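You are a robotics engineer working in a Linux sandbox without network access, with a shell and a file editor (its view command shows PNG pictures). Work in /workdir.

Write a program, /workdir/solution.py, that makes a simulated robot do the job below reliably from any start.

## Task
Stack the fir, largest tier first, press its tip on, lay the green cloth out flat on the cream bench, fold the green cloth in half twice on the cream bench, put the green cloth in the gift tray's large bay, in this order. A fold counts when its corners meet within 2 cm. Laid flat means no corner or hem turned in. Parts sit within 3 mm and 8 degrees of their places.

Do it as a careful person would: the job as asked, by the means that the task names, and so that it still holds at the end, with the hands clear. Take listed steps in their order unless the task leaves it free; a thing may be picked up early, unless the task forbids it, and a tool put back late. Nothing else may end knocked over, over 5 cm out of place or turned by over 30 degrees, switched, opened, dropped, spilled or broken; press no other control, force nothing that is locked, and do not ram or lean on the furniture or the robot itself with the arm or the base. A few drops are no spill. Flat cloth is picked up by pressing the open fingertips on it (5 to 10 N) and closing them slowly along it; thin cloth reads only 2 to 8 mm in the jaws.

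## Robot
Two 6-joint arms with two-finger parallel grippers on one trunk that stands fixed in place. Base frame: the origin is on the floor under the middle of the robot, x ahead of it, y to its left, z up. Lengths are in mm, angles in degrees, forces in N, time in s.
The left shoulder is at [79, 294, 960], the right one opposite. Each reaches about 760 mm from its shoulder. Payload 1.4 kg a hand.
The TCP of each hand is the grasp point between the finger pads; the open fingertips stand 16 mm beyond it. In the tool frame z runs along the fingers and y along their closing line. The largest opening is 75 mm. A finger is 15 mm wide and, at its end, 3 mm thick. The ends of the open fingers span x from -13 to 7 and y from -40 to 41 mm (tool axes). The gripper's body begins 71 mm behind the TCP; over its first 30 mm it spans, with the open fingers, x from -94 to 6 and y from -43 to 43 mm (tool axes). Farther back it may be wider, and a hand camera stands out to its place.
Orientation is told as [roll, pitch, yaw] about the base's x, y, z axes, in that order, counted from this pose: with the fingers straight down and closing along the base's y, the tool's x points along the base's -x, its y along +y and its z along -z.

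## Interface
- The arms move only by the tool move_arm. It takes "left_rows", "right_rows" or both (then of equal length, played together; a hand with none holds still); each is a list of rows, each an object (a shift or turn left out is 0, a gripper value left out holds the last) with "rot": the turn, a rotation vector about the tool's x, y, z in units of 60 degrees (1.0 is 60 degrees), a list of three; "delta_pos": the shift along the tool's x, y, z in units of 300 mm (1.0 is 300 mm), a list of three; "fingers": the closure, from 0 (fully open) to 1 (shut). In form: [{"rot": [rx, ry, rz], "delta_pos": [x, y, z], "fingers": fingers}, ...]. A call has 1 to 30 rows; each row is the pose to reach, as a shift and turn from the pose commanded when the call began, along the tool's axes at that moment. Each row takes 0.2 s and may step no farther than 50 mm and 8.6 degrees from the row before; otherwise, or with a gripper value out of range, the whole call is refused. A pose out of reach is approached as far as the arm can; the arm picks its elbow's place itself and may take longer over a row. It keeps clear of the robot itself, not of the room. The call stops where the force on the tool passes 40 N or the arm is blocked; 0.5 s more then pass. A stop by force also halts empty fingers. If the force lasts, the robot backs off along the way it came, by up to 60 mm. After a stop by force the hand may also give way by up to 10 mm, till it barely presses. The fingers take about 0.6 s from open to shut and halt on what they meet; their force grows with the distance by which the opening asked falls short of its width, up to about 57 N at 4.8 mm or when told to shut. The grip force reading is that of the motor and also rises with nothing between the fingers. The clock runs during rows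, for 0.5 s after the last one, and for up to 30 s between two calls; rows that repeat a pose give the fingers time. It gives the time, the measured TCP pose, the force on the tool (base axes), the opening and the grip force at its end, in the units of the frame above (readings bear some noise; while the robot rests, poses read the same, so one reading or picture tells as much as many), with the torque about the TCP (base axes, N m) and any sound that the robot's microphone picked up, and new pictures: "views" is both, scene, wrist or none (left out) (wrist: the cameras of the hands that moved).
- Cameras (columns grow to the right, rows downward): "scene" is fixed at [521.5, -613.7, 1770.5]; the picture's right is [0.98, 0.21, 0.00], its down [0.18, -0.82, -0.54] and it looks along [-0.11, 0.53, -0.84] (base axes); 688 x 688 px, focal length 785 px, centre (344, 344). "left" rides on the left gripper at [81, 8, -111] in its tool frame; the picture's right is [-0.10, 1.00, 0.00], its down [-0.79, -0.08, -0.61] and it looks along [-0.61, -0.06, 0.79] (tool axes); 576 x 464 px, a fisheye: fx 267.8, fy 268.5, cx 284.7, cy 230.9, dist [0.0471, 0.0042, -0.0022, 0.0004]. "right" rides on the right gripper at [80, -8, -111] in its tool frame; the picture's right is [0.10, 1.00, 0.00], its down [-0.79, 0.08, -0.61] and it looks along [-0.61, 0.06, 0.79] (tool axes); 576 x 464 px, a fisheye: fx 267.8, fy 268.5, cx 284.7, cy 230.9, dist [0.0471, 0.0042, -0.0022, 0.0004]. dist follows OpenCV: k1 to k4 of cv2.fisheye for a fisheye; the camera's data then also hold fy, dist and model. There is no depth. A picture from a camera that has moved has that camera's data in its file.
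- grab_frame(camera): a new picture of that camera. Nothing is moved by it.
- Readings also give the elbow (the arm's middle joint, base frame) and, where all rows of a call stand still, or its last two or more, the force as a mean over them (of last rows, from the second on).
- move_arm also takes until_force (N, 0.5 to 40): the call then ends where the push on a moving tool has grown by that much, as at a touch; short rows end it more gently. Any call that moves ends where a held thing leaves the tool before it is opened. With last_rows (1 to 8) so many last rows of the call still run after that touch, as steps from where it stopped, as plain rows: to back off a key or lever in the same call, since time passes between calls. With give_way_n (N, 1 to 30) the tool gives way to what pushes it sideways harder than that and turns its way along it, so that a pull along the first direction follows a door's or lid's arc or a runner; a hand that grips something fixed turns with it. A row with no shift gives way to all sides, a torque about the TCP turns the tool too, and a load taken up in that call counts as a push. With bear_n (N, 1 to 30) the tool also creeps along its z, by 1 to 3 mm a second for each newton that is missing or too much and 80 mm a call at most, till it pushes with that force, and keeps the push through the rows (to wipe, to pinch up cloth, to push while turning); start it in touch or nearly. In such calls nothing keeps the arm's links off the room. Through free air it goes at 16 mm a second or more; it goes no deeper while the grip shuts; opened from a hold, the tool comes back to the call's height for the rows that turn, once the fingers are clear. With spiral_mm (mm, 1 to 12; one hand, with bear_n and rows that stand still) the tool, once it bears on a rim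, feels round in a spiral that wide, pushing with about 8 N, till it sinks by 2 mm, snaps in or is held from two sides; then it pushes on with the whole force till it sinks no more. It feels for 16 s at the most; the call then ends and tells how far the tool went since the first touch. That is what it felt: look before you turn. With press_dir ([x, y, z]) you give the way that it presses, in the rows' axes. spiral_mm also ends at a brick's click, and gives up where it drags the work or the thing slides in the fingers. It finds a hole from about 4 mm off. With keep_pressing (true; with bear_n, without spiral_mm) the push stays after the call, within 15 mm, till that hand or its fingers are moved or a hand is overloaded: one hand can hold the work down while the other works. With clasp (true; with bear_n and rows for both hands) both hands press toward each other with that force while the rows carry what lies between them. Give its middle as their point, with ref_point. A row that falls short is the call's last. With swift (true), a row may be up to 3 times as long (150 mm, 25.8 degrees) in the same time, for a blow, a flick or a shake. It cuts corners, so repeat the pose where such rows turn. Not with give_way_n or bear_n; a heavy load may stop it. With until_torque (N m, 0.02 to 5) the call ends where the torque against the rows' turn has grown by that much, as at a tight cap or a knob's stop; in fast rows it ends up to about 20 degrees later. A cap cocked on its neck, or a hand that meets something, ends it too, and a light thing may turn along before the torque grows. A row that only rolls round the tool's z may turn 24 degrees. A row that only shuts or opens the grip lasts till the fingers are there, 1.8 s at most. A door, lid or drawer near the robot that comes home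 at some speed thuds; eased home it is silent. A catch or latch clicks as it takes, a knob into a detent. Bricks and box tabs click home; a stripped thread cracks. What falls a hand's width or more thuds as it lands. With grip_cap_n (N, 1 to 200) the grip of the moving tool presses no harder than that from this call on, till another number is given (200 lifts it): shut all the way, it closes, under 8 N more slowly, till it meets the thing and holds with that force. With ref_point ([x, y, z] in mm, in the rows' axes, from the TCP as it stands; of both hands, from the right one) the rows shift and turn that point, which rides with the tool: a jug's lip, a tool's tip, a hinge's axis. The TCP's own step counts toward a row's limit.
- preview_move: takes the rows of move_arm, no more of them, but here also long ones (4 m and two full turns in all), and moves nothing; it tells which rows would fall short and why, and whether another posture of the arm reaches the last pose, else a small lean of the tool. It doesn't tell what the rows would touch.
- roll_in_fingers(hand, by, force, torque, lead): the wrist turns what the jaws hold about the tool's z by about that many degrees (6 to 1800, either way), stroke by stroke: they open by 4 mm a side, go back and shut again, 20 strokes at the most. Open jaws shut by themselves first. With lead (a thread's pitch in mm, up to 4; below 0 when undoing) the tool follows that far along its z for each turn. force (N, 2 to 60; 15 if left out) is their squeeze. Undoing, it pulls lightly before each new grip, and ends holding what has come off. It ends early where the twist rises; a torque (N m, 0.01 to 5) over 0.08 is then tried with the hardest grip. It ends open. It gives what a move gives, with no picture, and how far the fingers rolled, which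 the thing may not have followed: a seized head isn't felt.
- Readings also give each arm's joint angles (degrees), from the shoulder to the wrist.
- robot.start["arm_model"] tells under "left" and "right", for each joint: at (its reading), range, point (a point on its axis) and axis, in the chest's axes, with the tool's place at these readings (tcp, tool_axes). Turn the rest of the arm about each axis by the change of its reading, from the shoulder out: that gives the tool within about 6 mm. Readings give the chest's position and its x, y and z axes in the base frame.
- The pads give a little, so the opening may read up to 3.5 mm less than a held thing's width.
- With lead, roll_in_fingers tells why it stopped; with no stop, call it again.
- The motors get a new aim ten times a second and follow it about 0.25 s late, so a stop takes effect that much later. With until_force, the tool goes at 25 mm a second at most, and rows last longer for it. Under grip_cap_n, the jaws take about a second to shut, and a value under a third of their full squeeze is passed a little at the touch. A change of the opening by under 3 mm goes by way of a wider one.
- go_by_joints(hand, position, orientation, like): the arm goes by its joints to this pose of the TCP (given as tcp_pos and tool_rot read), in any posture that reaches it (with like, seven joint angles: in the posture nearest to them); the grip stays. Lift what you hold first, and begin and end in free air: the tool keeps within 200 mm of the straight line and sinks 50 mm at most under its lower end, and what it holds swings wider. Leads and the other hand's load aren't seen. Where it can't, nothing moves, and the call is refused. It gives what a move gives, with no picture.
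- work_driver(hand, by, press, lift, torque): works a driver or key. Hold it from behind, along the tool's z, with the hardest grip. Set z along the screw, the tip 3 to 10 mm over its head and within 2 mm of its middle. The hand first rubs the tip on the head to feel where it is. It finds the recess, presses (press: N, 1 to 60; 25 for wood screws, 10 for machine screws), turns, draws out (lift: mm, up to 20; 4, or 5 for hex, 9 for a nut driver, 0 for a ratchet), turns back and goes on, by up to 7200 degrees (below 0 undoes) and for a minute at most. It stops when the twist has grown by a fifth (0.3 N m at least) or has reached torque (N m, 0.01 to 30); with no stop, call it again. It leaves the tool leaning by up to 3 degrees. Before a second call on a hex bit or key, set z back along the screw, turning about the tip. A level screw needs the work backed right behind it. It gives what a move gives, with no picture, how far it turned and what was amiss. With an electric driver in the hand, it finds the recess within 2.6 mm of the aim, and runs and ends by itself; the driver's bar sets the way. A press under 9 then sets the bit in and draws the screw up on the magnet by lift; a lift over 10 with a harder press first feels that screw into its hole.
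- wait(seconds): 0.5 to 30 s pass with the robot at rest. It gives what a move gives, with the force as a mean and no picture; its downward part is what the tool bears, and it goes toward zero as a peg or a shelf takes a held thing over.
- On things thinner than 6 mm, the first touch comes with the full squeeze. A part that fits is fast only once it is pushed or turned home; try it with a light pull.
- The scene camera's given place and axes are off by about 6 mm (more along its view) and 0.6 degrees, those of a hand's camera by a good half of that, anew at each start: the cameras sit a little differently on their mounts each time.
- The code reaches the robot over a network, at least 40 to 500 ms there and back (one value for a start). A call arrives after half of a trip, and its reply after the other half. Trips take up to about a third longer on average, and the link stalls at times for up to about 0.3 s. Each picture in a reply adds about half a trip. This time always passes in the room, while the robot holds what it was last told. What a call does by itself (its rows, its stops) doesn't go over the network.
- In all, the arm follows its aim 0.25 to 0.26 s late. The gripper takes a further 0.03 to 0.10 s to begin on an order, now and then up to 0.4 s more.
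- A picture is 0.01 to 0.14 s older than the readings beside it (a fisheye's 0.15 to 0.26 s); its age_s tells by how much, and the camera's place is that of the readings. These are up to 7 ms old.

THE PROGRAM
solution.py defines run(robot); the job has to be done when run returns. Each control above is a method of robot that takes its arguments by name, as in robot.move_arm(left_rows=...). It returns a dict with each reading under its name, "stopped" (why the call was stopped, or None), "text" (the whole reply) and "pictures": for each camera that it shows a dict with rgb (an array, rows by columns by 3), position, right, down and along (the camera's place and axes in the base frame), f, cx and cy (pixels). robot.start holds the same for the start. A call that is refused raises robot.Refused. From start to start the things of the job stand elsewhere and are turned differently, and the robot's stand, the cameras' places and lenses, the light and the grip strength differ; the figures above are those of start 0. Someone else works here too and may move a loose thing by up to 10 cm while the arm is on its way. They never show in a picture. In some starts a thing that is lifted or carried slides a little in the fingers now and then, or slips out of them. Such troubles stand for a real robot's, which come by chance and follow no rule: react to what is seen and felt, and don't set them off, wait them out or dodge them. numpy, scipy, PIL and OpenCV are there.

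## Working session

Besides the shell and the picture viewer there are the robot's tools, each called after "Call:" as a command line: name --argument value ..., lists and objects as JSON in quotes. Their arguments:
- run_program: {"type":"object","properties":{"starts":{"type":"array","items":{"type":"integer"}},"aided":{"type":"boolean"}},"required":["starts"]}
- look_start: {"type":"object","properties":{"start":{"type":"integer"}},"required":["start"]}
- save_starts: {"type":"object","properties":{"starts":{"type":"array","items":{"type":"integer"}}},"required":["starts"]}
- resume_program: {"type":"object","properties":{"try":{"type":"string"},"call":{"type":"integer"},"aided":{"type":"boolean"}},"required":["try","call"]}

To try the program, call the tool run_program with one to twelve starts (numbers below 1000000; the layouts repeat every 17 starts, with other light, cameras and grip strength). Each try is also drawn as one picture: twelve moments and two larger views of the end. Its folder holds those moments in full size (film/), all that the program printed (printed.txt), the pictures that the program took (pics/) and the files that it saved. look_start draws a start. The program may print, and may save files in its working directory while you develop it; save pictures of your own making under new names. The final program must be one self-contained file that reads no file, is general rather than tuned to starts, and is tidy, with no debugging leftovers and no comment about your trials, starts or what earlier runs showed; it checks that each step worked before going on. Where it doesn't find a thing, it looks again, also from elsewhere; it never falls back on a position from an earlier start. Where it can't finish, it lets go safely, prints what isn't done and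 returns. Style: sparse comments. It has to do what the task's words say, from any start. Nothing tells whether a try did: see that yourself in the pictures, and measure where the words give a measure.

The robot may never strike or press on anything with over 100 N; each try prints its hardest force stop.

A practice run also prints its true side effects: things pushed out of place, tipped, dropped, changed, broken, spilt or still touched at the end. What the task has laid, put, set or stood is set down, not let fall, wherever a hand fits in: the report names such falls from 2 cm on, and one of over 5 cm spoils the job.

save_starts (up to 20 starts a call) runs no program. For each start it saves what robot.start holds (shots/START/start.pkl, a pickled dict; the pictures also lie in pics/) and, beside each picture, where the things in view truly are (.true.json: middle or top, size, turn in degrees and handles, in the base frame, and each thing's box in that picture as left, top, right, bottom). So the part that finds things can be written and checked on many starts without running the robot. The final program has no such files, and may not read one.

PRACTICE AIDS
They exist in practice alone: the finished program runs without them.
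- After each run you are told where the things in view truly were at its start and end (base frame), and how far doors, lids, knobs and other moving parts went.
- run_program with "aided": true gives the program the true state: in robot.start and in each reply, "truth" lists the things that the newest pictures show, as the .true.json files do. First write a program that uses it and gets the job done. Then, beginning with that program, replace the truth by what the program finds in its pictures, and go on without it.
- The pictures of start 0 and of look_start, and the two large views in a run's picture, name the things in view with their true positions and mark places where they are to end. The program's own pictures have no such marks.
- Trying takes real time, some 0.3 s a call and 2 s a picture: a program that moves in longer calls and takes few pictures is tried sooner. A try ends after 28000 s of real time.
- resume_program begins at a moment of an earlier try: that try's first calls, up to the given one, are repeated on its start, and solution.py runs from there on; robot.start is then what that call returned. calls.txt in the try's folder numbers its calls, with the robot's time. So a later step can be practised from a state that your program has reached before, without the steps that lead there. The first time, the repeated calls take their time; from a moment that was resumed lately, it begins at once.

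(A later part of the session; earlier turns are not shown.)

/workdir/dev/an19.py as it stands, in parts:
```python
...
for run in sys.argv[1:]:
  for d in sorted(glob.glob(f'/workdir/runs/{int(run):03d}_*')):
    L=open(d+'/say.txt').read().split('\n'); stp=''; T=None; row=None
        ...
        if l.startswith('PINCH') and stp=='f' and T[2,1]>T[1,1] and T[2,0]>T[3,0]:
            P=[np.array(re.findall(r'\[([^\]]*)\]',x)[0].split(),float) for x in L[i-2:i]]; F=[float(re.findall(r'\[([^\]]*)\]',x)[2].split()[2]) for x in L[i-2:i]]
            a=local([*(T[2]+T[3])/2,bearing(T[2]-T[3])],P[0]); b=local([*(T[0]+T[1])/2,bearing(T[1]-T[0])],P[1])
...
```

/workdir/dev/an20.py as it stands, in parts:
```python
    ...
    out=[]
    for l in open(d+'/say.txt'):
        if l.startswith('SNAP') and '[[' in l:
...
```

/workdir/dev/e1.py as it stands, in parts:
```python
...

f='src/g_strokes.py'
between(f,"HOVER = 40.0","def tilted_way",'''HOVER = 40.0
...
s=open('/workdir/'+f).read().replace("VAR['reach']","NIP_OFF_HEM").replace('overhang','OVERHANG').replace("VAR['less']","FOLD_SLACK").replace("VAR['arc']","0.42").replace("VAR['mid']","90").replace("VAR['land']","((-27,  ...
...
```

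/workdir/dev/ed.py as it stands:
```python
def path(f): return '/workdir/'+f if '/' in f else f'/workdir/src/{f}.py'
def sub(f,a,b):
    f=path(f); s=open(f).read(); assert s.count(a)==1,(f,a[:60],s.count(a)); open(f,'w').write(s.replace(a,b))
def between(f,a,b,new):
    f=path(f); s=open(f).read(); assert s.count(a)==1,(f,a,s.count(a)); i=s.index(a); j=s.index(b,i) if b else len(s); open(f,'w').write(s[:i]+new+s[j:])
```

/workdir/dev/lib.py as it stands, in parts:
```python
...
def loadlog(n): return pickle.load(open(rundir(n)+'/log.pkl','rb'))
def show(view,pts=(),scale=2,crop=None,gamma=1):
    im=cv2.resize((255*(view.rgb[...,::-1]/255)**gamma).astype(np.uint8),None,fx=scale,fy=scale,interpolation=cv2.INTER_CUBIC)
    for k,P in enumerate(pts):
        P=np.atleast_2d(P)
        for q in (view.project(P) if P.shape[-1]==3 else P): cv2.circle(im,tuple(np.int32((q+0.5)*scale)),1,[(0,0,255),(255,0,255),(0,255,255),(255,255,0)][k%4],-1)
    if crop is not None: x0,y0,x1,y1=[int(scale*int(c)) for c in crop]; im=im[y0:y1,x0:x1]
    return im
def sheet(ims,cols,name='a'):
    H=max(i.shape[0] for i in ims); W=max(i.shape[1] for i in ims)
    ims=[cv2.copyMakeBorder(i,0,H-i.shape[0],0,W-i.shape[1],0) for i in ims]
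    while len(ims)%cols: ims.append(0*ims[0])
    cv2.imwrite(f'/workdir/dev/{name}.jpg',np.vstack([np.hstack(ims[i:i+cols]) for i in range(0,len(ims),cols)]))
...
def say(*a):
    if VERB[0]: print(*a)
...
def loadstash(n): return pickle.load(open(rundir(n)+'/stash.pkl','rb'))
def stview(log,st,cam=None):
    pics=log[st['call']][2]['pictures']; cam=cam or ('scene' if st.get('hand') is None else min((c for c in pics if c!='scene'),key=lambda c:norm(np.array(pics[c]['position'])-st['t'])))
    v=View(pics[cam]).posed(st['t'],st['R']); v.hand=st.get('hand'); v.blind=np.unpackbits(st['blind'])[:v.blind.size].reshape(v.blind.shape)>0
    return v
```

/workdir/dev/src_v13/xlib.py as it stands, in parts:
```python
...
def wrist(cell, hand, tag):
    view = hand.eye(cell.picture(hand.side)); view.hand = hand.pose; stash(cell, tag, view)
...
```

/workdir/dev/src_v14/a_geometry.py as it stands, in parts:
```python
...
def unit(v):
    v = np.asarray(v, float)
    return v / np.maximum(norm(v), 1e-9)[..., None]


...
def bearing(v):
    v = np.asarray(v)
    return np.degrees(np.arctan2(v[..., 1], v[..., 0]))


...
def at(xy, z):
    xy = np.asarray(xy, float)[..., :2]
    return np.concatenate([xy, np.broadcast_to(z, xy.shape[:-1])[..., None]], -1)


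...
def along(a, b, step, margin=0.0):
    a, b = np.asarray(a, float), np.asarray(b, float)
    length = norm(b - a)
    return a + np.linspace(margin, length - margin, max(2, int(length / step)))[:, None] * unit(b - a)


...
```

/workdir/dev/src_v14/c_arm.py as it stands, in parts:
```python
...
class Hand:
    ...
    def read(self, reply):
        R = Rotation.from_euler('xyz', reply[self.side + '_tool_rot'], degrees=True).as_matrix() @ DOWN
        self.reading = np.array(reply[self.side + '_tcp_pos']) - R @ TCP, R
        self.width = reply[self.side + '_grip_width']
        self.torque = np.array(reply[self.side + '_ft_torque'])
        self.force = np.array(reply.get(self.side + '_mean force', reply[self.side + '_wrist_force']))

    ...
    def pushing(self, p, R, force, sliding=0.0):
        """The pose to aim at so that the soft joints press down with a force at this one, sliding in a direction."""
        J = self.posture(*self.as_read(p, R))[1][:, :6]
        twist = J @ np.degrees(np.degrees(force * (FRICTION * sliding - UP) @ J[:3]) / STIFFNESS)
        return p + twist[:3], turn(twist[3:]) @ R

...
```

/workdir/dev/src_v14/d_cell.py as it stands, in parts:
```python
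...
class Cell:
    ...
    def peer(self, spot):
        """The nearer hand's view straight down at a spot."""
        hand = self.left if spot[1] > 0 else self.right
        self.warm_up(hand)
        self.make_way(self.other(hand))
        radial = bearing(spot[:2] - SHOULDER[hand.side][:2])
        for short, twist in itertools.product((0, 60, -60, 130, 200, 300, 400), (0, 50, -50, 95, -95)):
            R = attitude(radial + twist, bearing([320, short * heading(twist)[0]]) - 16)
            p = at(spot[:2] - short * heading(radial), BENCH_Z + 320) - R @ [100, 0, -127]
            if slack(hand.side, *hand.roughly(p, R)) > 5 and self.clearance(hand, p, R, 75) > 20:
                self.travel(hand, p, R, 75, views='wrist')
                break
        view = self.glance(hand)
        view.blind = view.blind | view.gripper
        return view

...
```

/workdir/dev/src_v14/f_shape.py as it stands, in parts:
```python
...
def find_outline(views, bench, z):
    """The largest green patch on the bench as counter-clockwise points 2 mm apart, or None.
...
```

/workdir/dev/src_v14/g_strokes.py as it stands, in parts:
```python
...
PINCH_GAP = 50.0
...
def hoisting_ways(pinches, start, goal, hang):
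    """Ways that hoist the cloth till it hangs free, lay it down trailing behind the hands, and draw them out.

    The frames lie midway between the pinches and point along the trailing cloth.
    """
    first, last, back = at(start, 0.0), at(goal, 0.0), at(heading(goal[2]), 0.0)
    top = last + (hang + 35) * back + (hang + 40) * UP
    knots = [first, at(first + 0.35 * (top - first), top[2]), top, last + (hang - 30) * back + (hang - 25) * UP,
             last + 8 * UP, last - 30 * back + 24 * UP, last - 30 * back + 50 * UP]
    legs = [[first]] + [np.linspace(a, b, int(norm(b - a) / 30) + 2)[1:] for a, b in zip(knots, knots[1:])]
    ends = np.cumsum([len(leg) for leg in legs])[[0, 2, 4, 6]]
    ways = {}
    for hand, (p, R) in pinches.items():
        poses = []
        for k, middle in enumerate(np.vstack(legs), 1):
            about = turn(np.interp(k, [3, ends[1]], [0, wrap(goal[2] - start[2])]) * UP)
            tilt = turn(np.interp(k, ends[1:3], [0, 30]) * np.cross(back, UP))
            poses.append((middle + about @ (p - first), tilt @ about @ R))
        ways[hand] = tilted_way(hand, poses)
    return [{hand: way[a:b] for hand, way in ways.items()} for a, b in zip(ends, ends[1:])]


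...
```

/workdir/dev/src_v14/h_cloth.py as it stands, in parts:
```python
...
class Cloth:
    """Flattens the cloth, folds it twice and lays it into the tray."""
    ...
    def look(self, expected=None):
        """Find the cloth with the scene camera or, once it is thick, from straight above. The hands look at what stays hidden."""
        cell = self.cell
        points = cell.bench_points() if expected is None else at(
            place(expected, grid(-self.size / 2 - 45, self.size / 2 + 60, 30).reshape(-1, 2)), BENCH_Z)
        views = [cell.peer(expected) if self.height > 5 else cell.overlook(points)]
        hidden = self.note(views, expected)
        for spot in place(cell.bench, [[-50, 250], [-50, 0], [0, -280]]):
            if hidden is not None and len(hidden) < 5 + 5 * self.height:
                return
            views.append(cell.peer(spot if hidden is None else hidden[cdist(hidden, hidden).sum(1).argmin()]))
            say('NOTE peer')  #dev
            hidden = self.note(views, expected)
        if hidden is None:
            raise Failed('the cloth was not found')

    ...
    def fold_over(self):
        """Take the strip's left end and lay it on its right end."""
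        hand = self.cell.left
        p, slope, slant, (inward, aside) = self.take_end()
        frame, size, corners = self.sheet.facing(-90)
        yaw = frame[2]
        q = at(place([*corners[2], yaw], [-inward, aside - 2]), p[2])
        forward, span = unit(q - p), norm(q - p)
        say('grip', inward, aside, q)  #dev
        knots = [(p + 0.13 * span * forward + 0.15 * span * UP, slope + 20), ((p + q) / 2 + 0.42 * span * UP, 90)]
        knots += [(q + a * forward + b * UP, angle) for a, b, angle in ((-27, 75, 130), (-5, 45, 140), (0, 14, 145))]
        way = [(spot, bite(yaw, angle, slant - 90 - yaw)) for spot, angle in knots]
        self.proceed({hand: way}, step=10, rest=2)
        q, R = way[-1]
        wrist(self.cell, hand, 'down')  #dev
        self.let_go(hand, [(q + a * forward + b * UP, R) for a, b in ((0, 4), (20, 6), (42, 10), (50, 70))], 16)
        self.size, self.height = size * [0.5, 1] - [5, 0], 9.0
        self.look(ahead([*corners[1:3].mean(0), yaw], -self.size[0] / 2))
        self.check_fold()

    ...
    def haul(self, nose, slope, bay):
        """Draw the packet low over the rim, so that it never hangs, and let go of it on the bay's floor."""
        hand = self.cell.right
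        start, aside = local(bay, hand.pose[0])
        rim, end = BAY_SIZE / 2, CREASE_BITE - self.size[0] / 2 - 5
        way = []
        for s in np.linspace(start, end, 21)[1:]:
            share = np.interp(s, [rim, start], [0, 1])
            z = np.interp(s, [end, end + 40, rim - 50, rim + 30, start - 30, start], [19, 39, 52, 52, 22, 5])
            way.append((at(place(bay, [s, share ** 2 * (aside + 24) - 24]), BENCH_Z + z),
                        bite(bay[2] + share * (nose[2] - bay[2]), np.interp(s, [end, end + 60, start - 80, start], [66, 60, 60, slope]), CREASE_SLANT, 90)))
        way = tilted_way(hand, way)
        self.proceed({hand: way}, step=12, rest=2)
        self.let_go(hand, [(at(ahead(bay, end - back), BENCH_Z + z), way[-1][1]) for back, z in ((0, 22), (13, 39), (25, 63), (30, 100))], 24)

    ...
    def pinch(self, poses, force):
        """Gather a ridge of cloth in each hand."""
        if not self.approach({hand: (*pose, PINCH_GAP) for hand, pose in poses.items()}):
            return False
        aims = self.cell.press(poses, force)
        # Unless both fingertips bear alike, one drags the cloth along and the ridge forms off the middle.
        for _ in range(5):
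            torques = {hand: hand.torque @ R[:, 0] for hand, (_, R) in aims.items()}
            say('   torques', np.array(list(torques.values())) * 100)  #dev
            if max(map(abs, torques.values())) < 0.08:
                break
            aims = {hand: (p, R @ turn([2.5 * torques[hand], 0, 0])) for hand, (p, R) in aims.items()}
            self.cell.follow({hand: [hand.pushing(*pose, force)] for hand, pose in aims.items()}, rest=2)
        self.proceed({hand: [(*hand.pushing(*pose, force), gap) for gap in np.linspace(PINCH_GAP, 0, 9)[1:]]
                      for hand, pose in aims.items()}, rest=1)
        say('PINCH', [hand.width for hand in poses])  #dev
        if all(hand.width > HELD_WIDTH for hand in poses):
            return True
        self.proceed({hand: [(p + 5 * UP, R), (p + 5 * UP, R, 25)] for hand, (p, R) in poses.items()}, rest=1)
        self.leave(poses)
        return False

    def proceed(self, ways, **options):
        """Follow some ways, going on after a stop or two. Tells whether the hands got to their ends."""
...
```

View /workdir/dev/a.jpg

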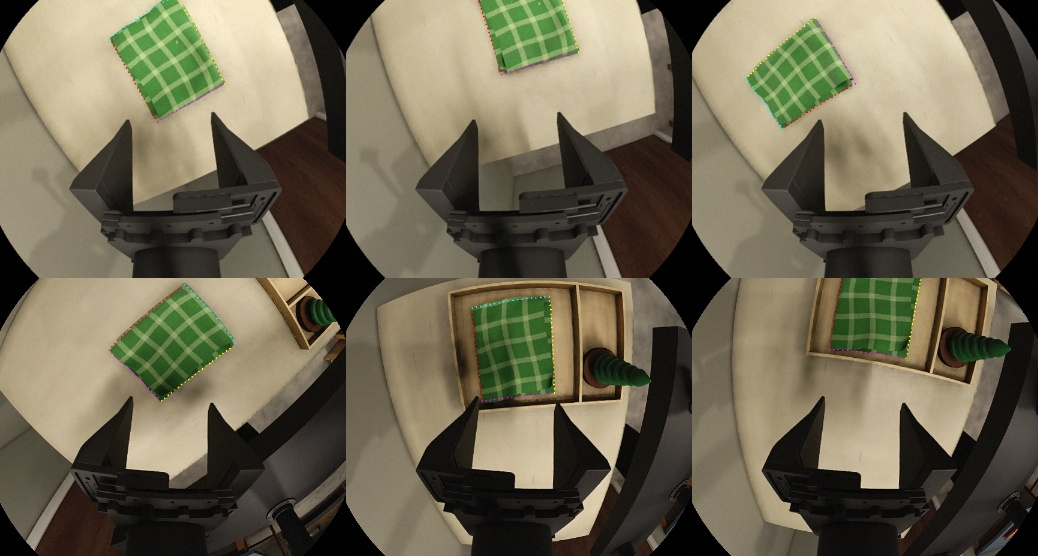

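```bash
cd /workdir/dev; cat > an21.py <<'E'
# corner heights at the end of each step
from lib import *
for run in sys.argv[1:]:
  for d in sorted(glob.glob(f'/workdir/runs/{int(run):03d}_*')):
    T={}; stp=''
    for l in open(d+'/say.txt'):
        if l.startswith('STEP'): stp=l[5]
        if l.startswith('TRUE'): T[stp]=np.array(eval(l[5:l.index(']]')+2])),float(l.split()[-1])
    if 'p' in T and 'f' in T:
        P=T['f'][0]
        print(d.split('start')[1].rjust(3),' | '.join(k+' '+' '.join('%2d'%(z-740-5*(k=='p')) for z in T[k][0][:,2])+' ^%2d'%(T[k][1]-740) for k in 'dfp'),'CD',int(P[2,0]-P[3,0]),'<%.0f>'%cdist(T['p'][0],T['p'][0]).max())
E
python3 an21.py 37 41 46 53 54
```

```text
 53 d  1  1  1  1 ^ 3 | f  1  1  2  1 ^19 | p  1  1  2  3 ^27 CD 2 <12>
 55 d  1  1  1  1 ^ 3 | f  1  1  1  1 ^20 | p  1  1  4  5 ^35 CD 7 <11>
 57 d  1  1  1  1 ^11 | f  1  2  1  1 ^19 | p  1  1  2  6 ^25 CD 3 <14>
 59 d  1  1 14  1 ^14 | f  1  1  1  1 ^20 | p  1  1  3  4 ^34 CD 7 <13>
 60 d  1  1  1  1 ^ 4 | f  1  1  1  1 ^21 | p  1  1  3  4 ^42 CD 9 <11>
 61 d  1  1  1  1 ^ 3 | f  1  1  2  1 ^20 | p  1  1  3  4 ^25 CD -1 <15>
 62 d  1  1  1  1 ^ 9 | f  1  1  1  1 ^20 | p  1  1  4  4 ^26 CD 5 <8>
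 63 d  1  1  1  1 ^ 4 | f  1  1  2  1 ^20 | p  1  1  3  4 ^35 CD 5 <11>
 64 d  1  1  1  1 ^ 3 | f  1  1  2  1 ^20 | p  1  1  3  4 ^25 CD 2 <11>
 65 d  1  1  1  1 ^ 3 | f  1  1  1  1 ^19 | p  1  1  3  4 ^35 CD 8 <10>
 58 d  1  1  1  1 ^ 4 | f  1  1  2  1 ^19 | p  1  1  2  4 ^34 CD 5 <18>
 66 d  1  1  1  1 ^ 3 | f  1  2  2  1 ^19 | p  1  2  3  4 ^27 CD 4 <13>
 67 d  1  1  1  1 ^ 3 | f  1  1  1  1 ^19 | p  1  1  2  3 ^35 CD 6 <13>
 68 d  1  1  1  1 ^ 8 | f  1  1  1  1 ^19 | p  1  1  2  5 ^30 CD 3 <15>
 69 d  1  1  1  1 ^ 5 | f  1  1  1  1 ^19 | p  1  1  2  4 ^33 CD 5 <10>
 71 d  1  1  1  1 ^ 6 | f  1  2  2  1 ^19 | p  1  2  3  4 ^26 CD 0 <12>
 72 d  1  1  1  1 ^ 3 | f  1  1  2  1 ^20 | p  1  1  2  4 ^25 CD 0 <16>
 74 d  1  1  1  1 ^13 | f  1  1  1  1 ^19 | p 16 17  3  6 ^31 CD 7 <35>
 76 d  1  1  1  1 ^ 4 | f  1  1  2  1 ^20 | p  1  1  2  4 ^35 CD 4 <10>
 77 d  1  1  1  1 ^ 3 | f  1  1  1  1 ^20 | p  1  1  2  6 ^32 CD 11 <16>
 78 d  1  1 15  1 ^15 | f  1  1  2  1 ^19 | p  1  1  5  5 ^26 CD 6 <16>
 79 d  1  1  1  1 ^11 | f  1  1  1  1 ^20 | p  1  1  3  4 ^35 CD 11 <8>
 80 d  1  1  1  1 ^ 4 | f  1  1  2  1 ^19 | p  1  1  2  4 ^32 CD 1 <18>
 81 d  1  1  5  1 ^ 8 | f  1  1  2  1 ^19 | p  1  2  3  4 ^31 CD 7 <32>
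 82 d  1  1  1  1 ^ 5 | f  1  1  1  1 ^19 | p  5  4  7  1 ^43 CD 9 <168>
 83 d  1  1  1  1 ^ 9 | f  2  1  1  2 ^16 | p  1  3  1  2 ^33 CD -1 <20>
 84 d  1  1  9  1 ^ 9 | f  1  1  2  1 ^19 | p  1  1  2  3 ^28 CD 4 <8>
 86 d  1  1  1  1 ^ 4 | f  1  1  1  1 ^20 | p  1  1  2  3 ^29 CD 4 <9>
 87 d  1  1 15  1 ^17 | f  1  1  8  1 ^21 | p  1  1  3  4 ^35 CD 6 <10>
 88 d  1  1  9  1 ^ 9 | f  1  1  1  1 ^19 | p  1  1  2  4 ^31 CD -1 <14>
 89 d  1  1  1  1 ^ 3 | f  1  1  2  1 ^20 | p  1  1  3  4 ^27 CD 2 <8>
101 d  1  1  1  1 ^ 3 | f  1  1  2  1 ^20 | p  1  1  2  7 ^24 CD 2 <18>
102 d  1  1  1  1 ^ 4 | f  1  1  2  1 ^20 | p  1  1  2  8 ^23 CD 2 <17>
103 d  1  1  1  1 ^ 4 | f  1  1  2  1 ^19 | p  1  1  3  4 ^33 CD 4 <15>
 93 d  1  1  1  1 ^ 3 | f  1  1  1  1 ^27 | p  1  1  3  4 ^36 CD 16 <27>
 94 d  1  1  3  1 ^ 6 | f  1  1  2  1 ^20 | p  1  1  3  5 ^25 CD 6 <16>
 95 d  1  1  1  1 ^ 4 | f  1  1  1  1 ^20 | p  1  1  2  4 ^25 CD 14 <10>
 96 d  1  1 10  1 ^10 | f  1  1  1  1 ^26 | p 27 26 22  5 ^33 CD 16 <44>
 97 d  1  1  1  1 ^ 3 | f  1  1  2  1 ^20 | p  1  1  2  3 ^25 CD 4 <17>
 98 d  1  1  1  1 ^15 | f  1  1  1  1 ^19 | p  1  1  3  4 ^25 CD 6 <14>
 99 d  1  1  1  1 ^ 6 | f  1  1  2  1 ^19 | p  1  1  2  9 ^25 CD 3 <18>
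100 d  1  1  1  1 ^ 9 | f  1  1  2  1 ^20 | p  1  2  3  4 ^34 CD 5 <11>
104 d  0  1 11  1 ^11 | f  1  1  2  1 ^19 | p  1  1  3  4 ^28 CD 2 <13>
105 d  1  1  1  1 ^ 4 | f  1  1  2  1 ^19 | p  1  1  3  4 ^24 CD 4 <10>
106 d  1  1  1  1 ^ 6 | f  1  1  2  1 ^20 | p  1  1  2  4 ^25 CD 1 <10>
108 d  1  1  5  1 ^ 8 | f  1  1 20  1 ^22 | p  1  1  3 24 ^29 CD 21 <31>
109 d  1  1  1  1 ^ 4 | f  1  1  2  1 ^20 | p  1  1  3  4 ^34 CD 5 <14>
110 d  1  1  1  1 ^ 5 | f  1  1  1  1 ^20 | p  1  1  3  4 ^24 CD 4 <9>
111 d  1  1  1  1 ^ 4 | f  1  1  2  1 ^20 | p  1  2  3  6 ^28 CD 3 <17>
112 d  1  1 15  1 ^15 | f  1  2  9  1 ^19 | p  1  2  4  6 ^25 CD 2 <8>
113 d  1  1  1  1 ^14 | f  2  1  1  1 ^19 | p 16 10 18 16 ^29 CD -9 <14>
114 d  1  1  1  1 ^16 | f  1  1  1  1 ^19 | p  1  1  2  4 ^26 CD 7 <13>
 92 d  1  1  1  1 ^ 3 | f  1  1  2  1 ^20 | p  1  1  4  4 ^25 CD 3 <11>
```

```bash
cd /workdir/dev; cat > t.py <<'E'
from lib import *
ims=[]
for n in ('53:93','53:95','53:96','54:108','54:105','54:106'):
    log=loadlog(n); S=loadstash(n)
    st=[s for s in S if s['tag']=='edge'][0]; v=stview(log,st); ims.append(show(v,scale=1,crop=(90,20,490,330),gamma=.7))
sheet(ims,3)
E
python3 t.py
```

```text
(no output)
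```

View /workdir/dev/a.jpg

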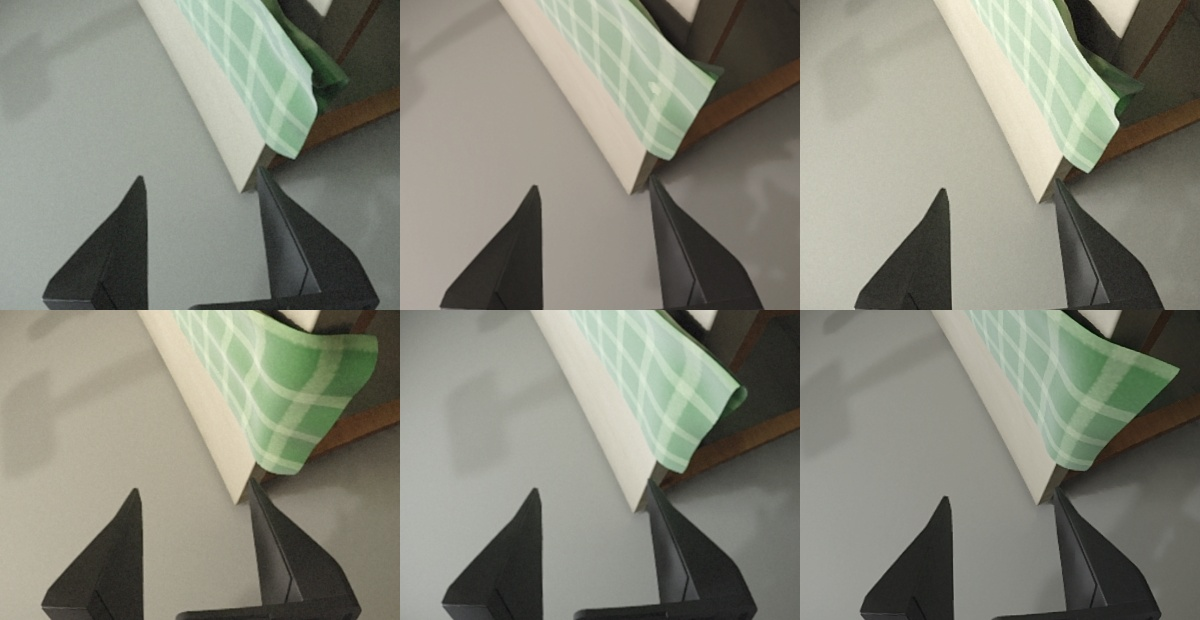

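```bash
cd /workdir/dev; cat > t.py <<'E'
from lib import *
import re
for d in sorted(glob.glob(f'/workdir/runs/054_*')):
    L=open(d+'/say.txt').read().split('\n'); I=[i for i,l in enumerate(L) if l.startswith('SNAP')]
    out=''
    for i in I[1:3]:
        P=np.array(eval(L[i][L[i].index('[['):])); H={l.split()[2]:np.array(re.findall(r'\[([^\]]*)\]',l)[0].split(),float) for l in L[i-2:i]}
        out+=' '.join(n+str(np.int32(p-H['l' if p[1]>P[:,1].mean() else 'r']*[1,1,0]-[0,0,740])).replace('  ',' ') for n,p in zip('ABCD',P))+' | '
    print(d[-3:],out)
E
python3 t.py; python3 film.py 200 6 54:108 54:112 54:106 54:105 54:110 54:100 -t shut
```

```text
100 A[-11 -22 49] B[ -5 -13 53] C[-5 21 44] D[-10 15 42] | A[119 -22  1] B[127 -21  1] C[122 24  2] D[116 18  1] | 
104 A[ -2 -21 44] B[ 8 -13 49] C[ 6 32 45] D[-2 22 41] | A[117 -23  1] B[118 -18  1] C[124 33  2] D[121 22  1] | 
105 A[ -1 -22 47] B[ 24 -22 56] C[24 26 48] D[ 6 21 43] | A[128 -27  1] B[130 -26  1] C[133 27  2] D[128 22  1] | 
106 A[ -1 -23 43] B[ 11 -18 50] C[18 28 48] D[-8 19 43] | A[126 -27  1] B[128 -26  1] C[133 24  2] D[131 22  1] | 
108 A[ -2 -12 44] B[ 13 -13 52] C[17 38 59] D[-15 32 52] | A[126 -20  1] B[130 -16  1] C[122 32 15] D[101 27  1] | 
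109 A[ 24 -30 48] B[ 32 -27 54] C[25 13 46] D[10 6 41] | A[142 -29  1] B[145 -25  1] C[142 13  2] D[137  6  1] | 
110 A[ 3 -27 45] B[ 9 -21 52] C[11 25 46] D[-10 16 44] | A[123 -29  1] B[127 -28  1] C[133 22  1] D[128 18  1] | 
111 A[ -7 -22 46] B[ 18 -18 53] C[11 22 44] D[-2 14 41] | A[129 -31  1] B[133 -23  1] C[131 23  2] D[128 17  1] | 
112 A[ 1 -21 44] B[ 16 -16 53] C[24 26 45] D[-5 19 40] | A[129 -24  1] B[129 -24  1] C[135 23  9] D[133 22  1] | 
113 A[ 0 35 44] B[-4 29 43] C[ -9 -10 42] D[ 24 -10 50] | A[131 36  2] B[127 27  1] C[119 -23  1] D[127 -17  1] | 
114 A[-13 -14 44] B[ -3 -11 51] C[-3 35 46] D[-10 30 42] | A[116 -20  1] B[122 -18  1] C[119 35  2] D[113 31  1] | 
t92 A[ 11 -25 45] B[ 28 -26 55] C[19 15 45] D[ 0 11 42] | A[133 -28  1] B[134 -27  1] C[137 17  2] D[134 12  1] | 
```

View /workdir/dev/a.jpg

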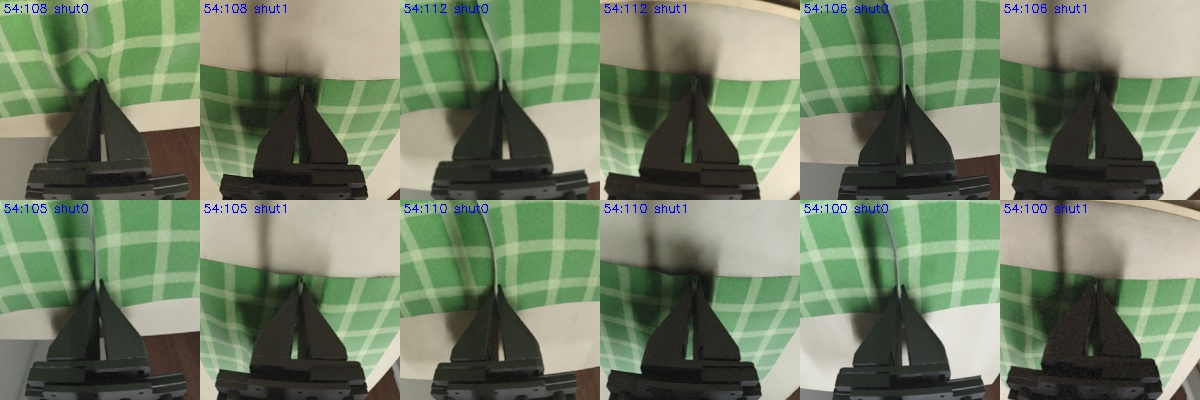

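```bash
cd /workdir/dev; grep "TRUE\|STEP" ../runs/054_start108/say.txt | tail -10; cat > t.py <<'E'
from lib import *
ims=[]
for n in ('54:105','53:101','54:104'):
    log=loadlog(n); V=[]
    for st in loadstash(n):
        if st['tag']=='close' and st['step']=='g':
            v=stview(log,st); V.append(v); O=find_outline(V,st['bench'],749.)
            im=show(v,[at(O[::2],749.)]+[np.vstack([at(along(*st['polys'][0][[k,(k+1)%4]],8),748.) for k in range(4)])],scale=1); im[v.blind]//=2
            ims.append(im[:240,130:430])
sheet(ims,4)
E
python3 t.py
```

```text
STEP g
TRUE [[485, -7, 741], [489, -3, 741], [485, 374, 747], [455, 349, 740]] 0.52 759.0
TRUE [[484, 3, 741], [489, 7, 741], [486, 377, 721], [455, 353, 731]] 0.5 759.0
TRUE [[484, 2, 741], [489, 7, 741], [488, -8, 741], [478, 5, 764]] 0.28 766.0
TRUE [[484, 2, 741], [489, 7, 741], [488, -8, 741], [478, 5, 764]] 0.28 766.0
STEP p
TRUE [[576, 73, 741], [572, 78, 741], [587, 77, 742], [573, 67, 764]] 0.28 766.0
TRUE [[342, 36, 741], [338, 31, 741], [338, 45, 742], [348, 31, 764]] 0.26 764.0
TRUE [[368, -300, 746], [365, -305, 746], [365, -301, 748], [375, -320, 769]] 0.27 769.0
TRUE [[368, -300, 746], [365, -305, 746], [365, -301, 748], [375, -320, 769]] 0.27 769.0
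```

View /workdir/dev/a.jpg

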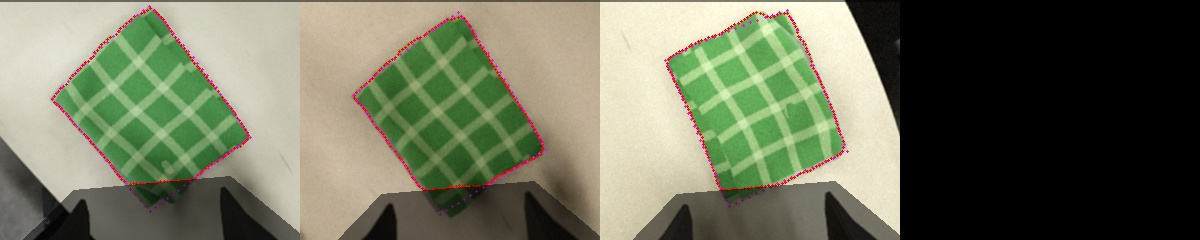

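```bash
cd /workdir/dev; python3 - <<'E'
from ed import *
sub('d_cell',"bearing([320, short","bearing([360, short")
sub('d_cell',"BENCH_Z + 320)","BENCH_Z + 360)")
sub('h_cloth',"len(hidden) < 5 + 5 * self.height","len(hidden) < min(10 * self.height, 22)")
sub('h_cloth',"CREASE_BITE - self.size[0] / 2 - 5","CREASE_BITE - self.size[0] / 2 - 9")
sub('h_cloth',"[-inward, aside - 2]","[2 - inward, aside - 2]")
sub('h_cloth',"""        self.proceed({hand: [(*hand.pushing(*pose, force), gap) for gap in np.linspace(PINCH_GAP, 0, 9)[1:]]
                      for hand, pose in aims.items()}, rest=1)
""","""        # The hands draw apart a little, so that the ridge between them forms taut and straight.
        middle = np.mean([p for p, _ in poses.values()], 0)
        self.proceed({hand: [(*hand.pushing(p + 3 * t * unit(p - middle), R, force), (1 - t) * PINCH_GAP) for t in np.arange(1, 9) / 8]
                      for hand, (p, R) in aims.items()}, rest=1)
""")
sub('g_strokes',"poses.append((middle + about @ (p - first), tilt","poses.append((middle + 1.015 * about @ (p - first), tilt")
E
cat > x18.py <<'E'
_carry = Cloth.carry
def carry(self, up, down, away):
    wrist(self.cell, self.cell.left, 'shut')
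    return _carry(self, up, down, away)
Cloth.carry = carry
E
cd ..; cp -r src dev/src_v15; dev/build.sh dev/xlib.py dev/x18.py
```

```text
2368 solution.py
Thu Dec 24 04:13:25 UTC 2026
```

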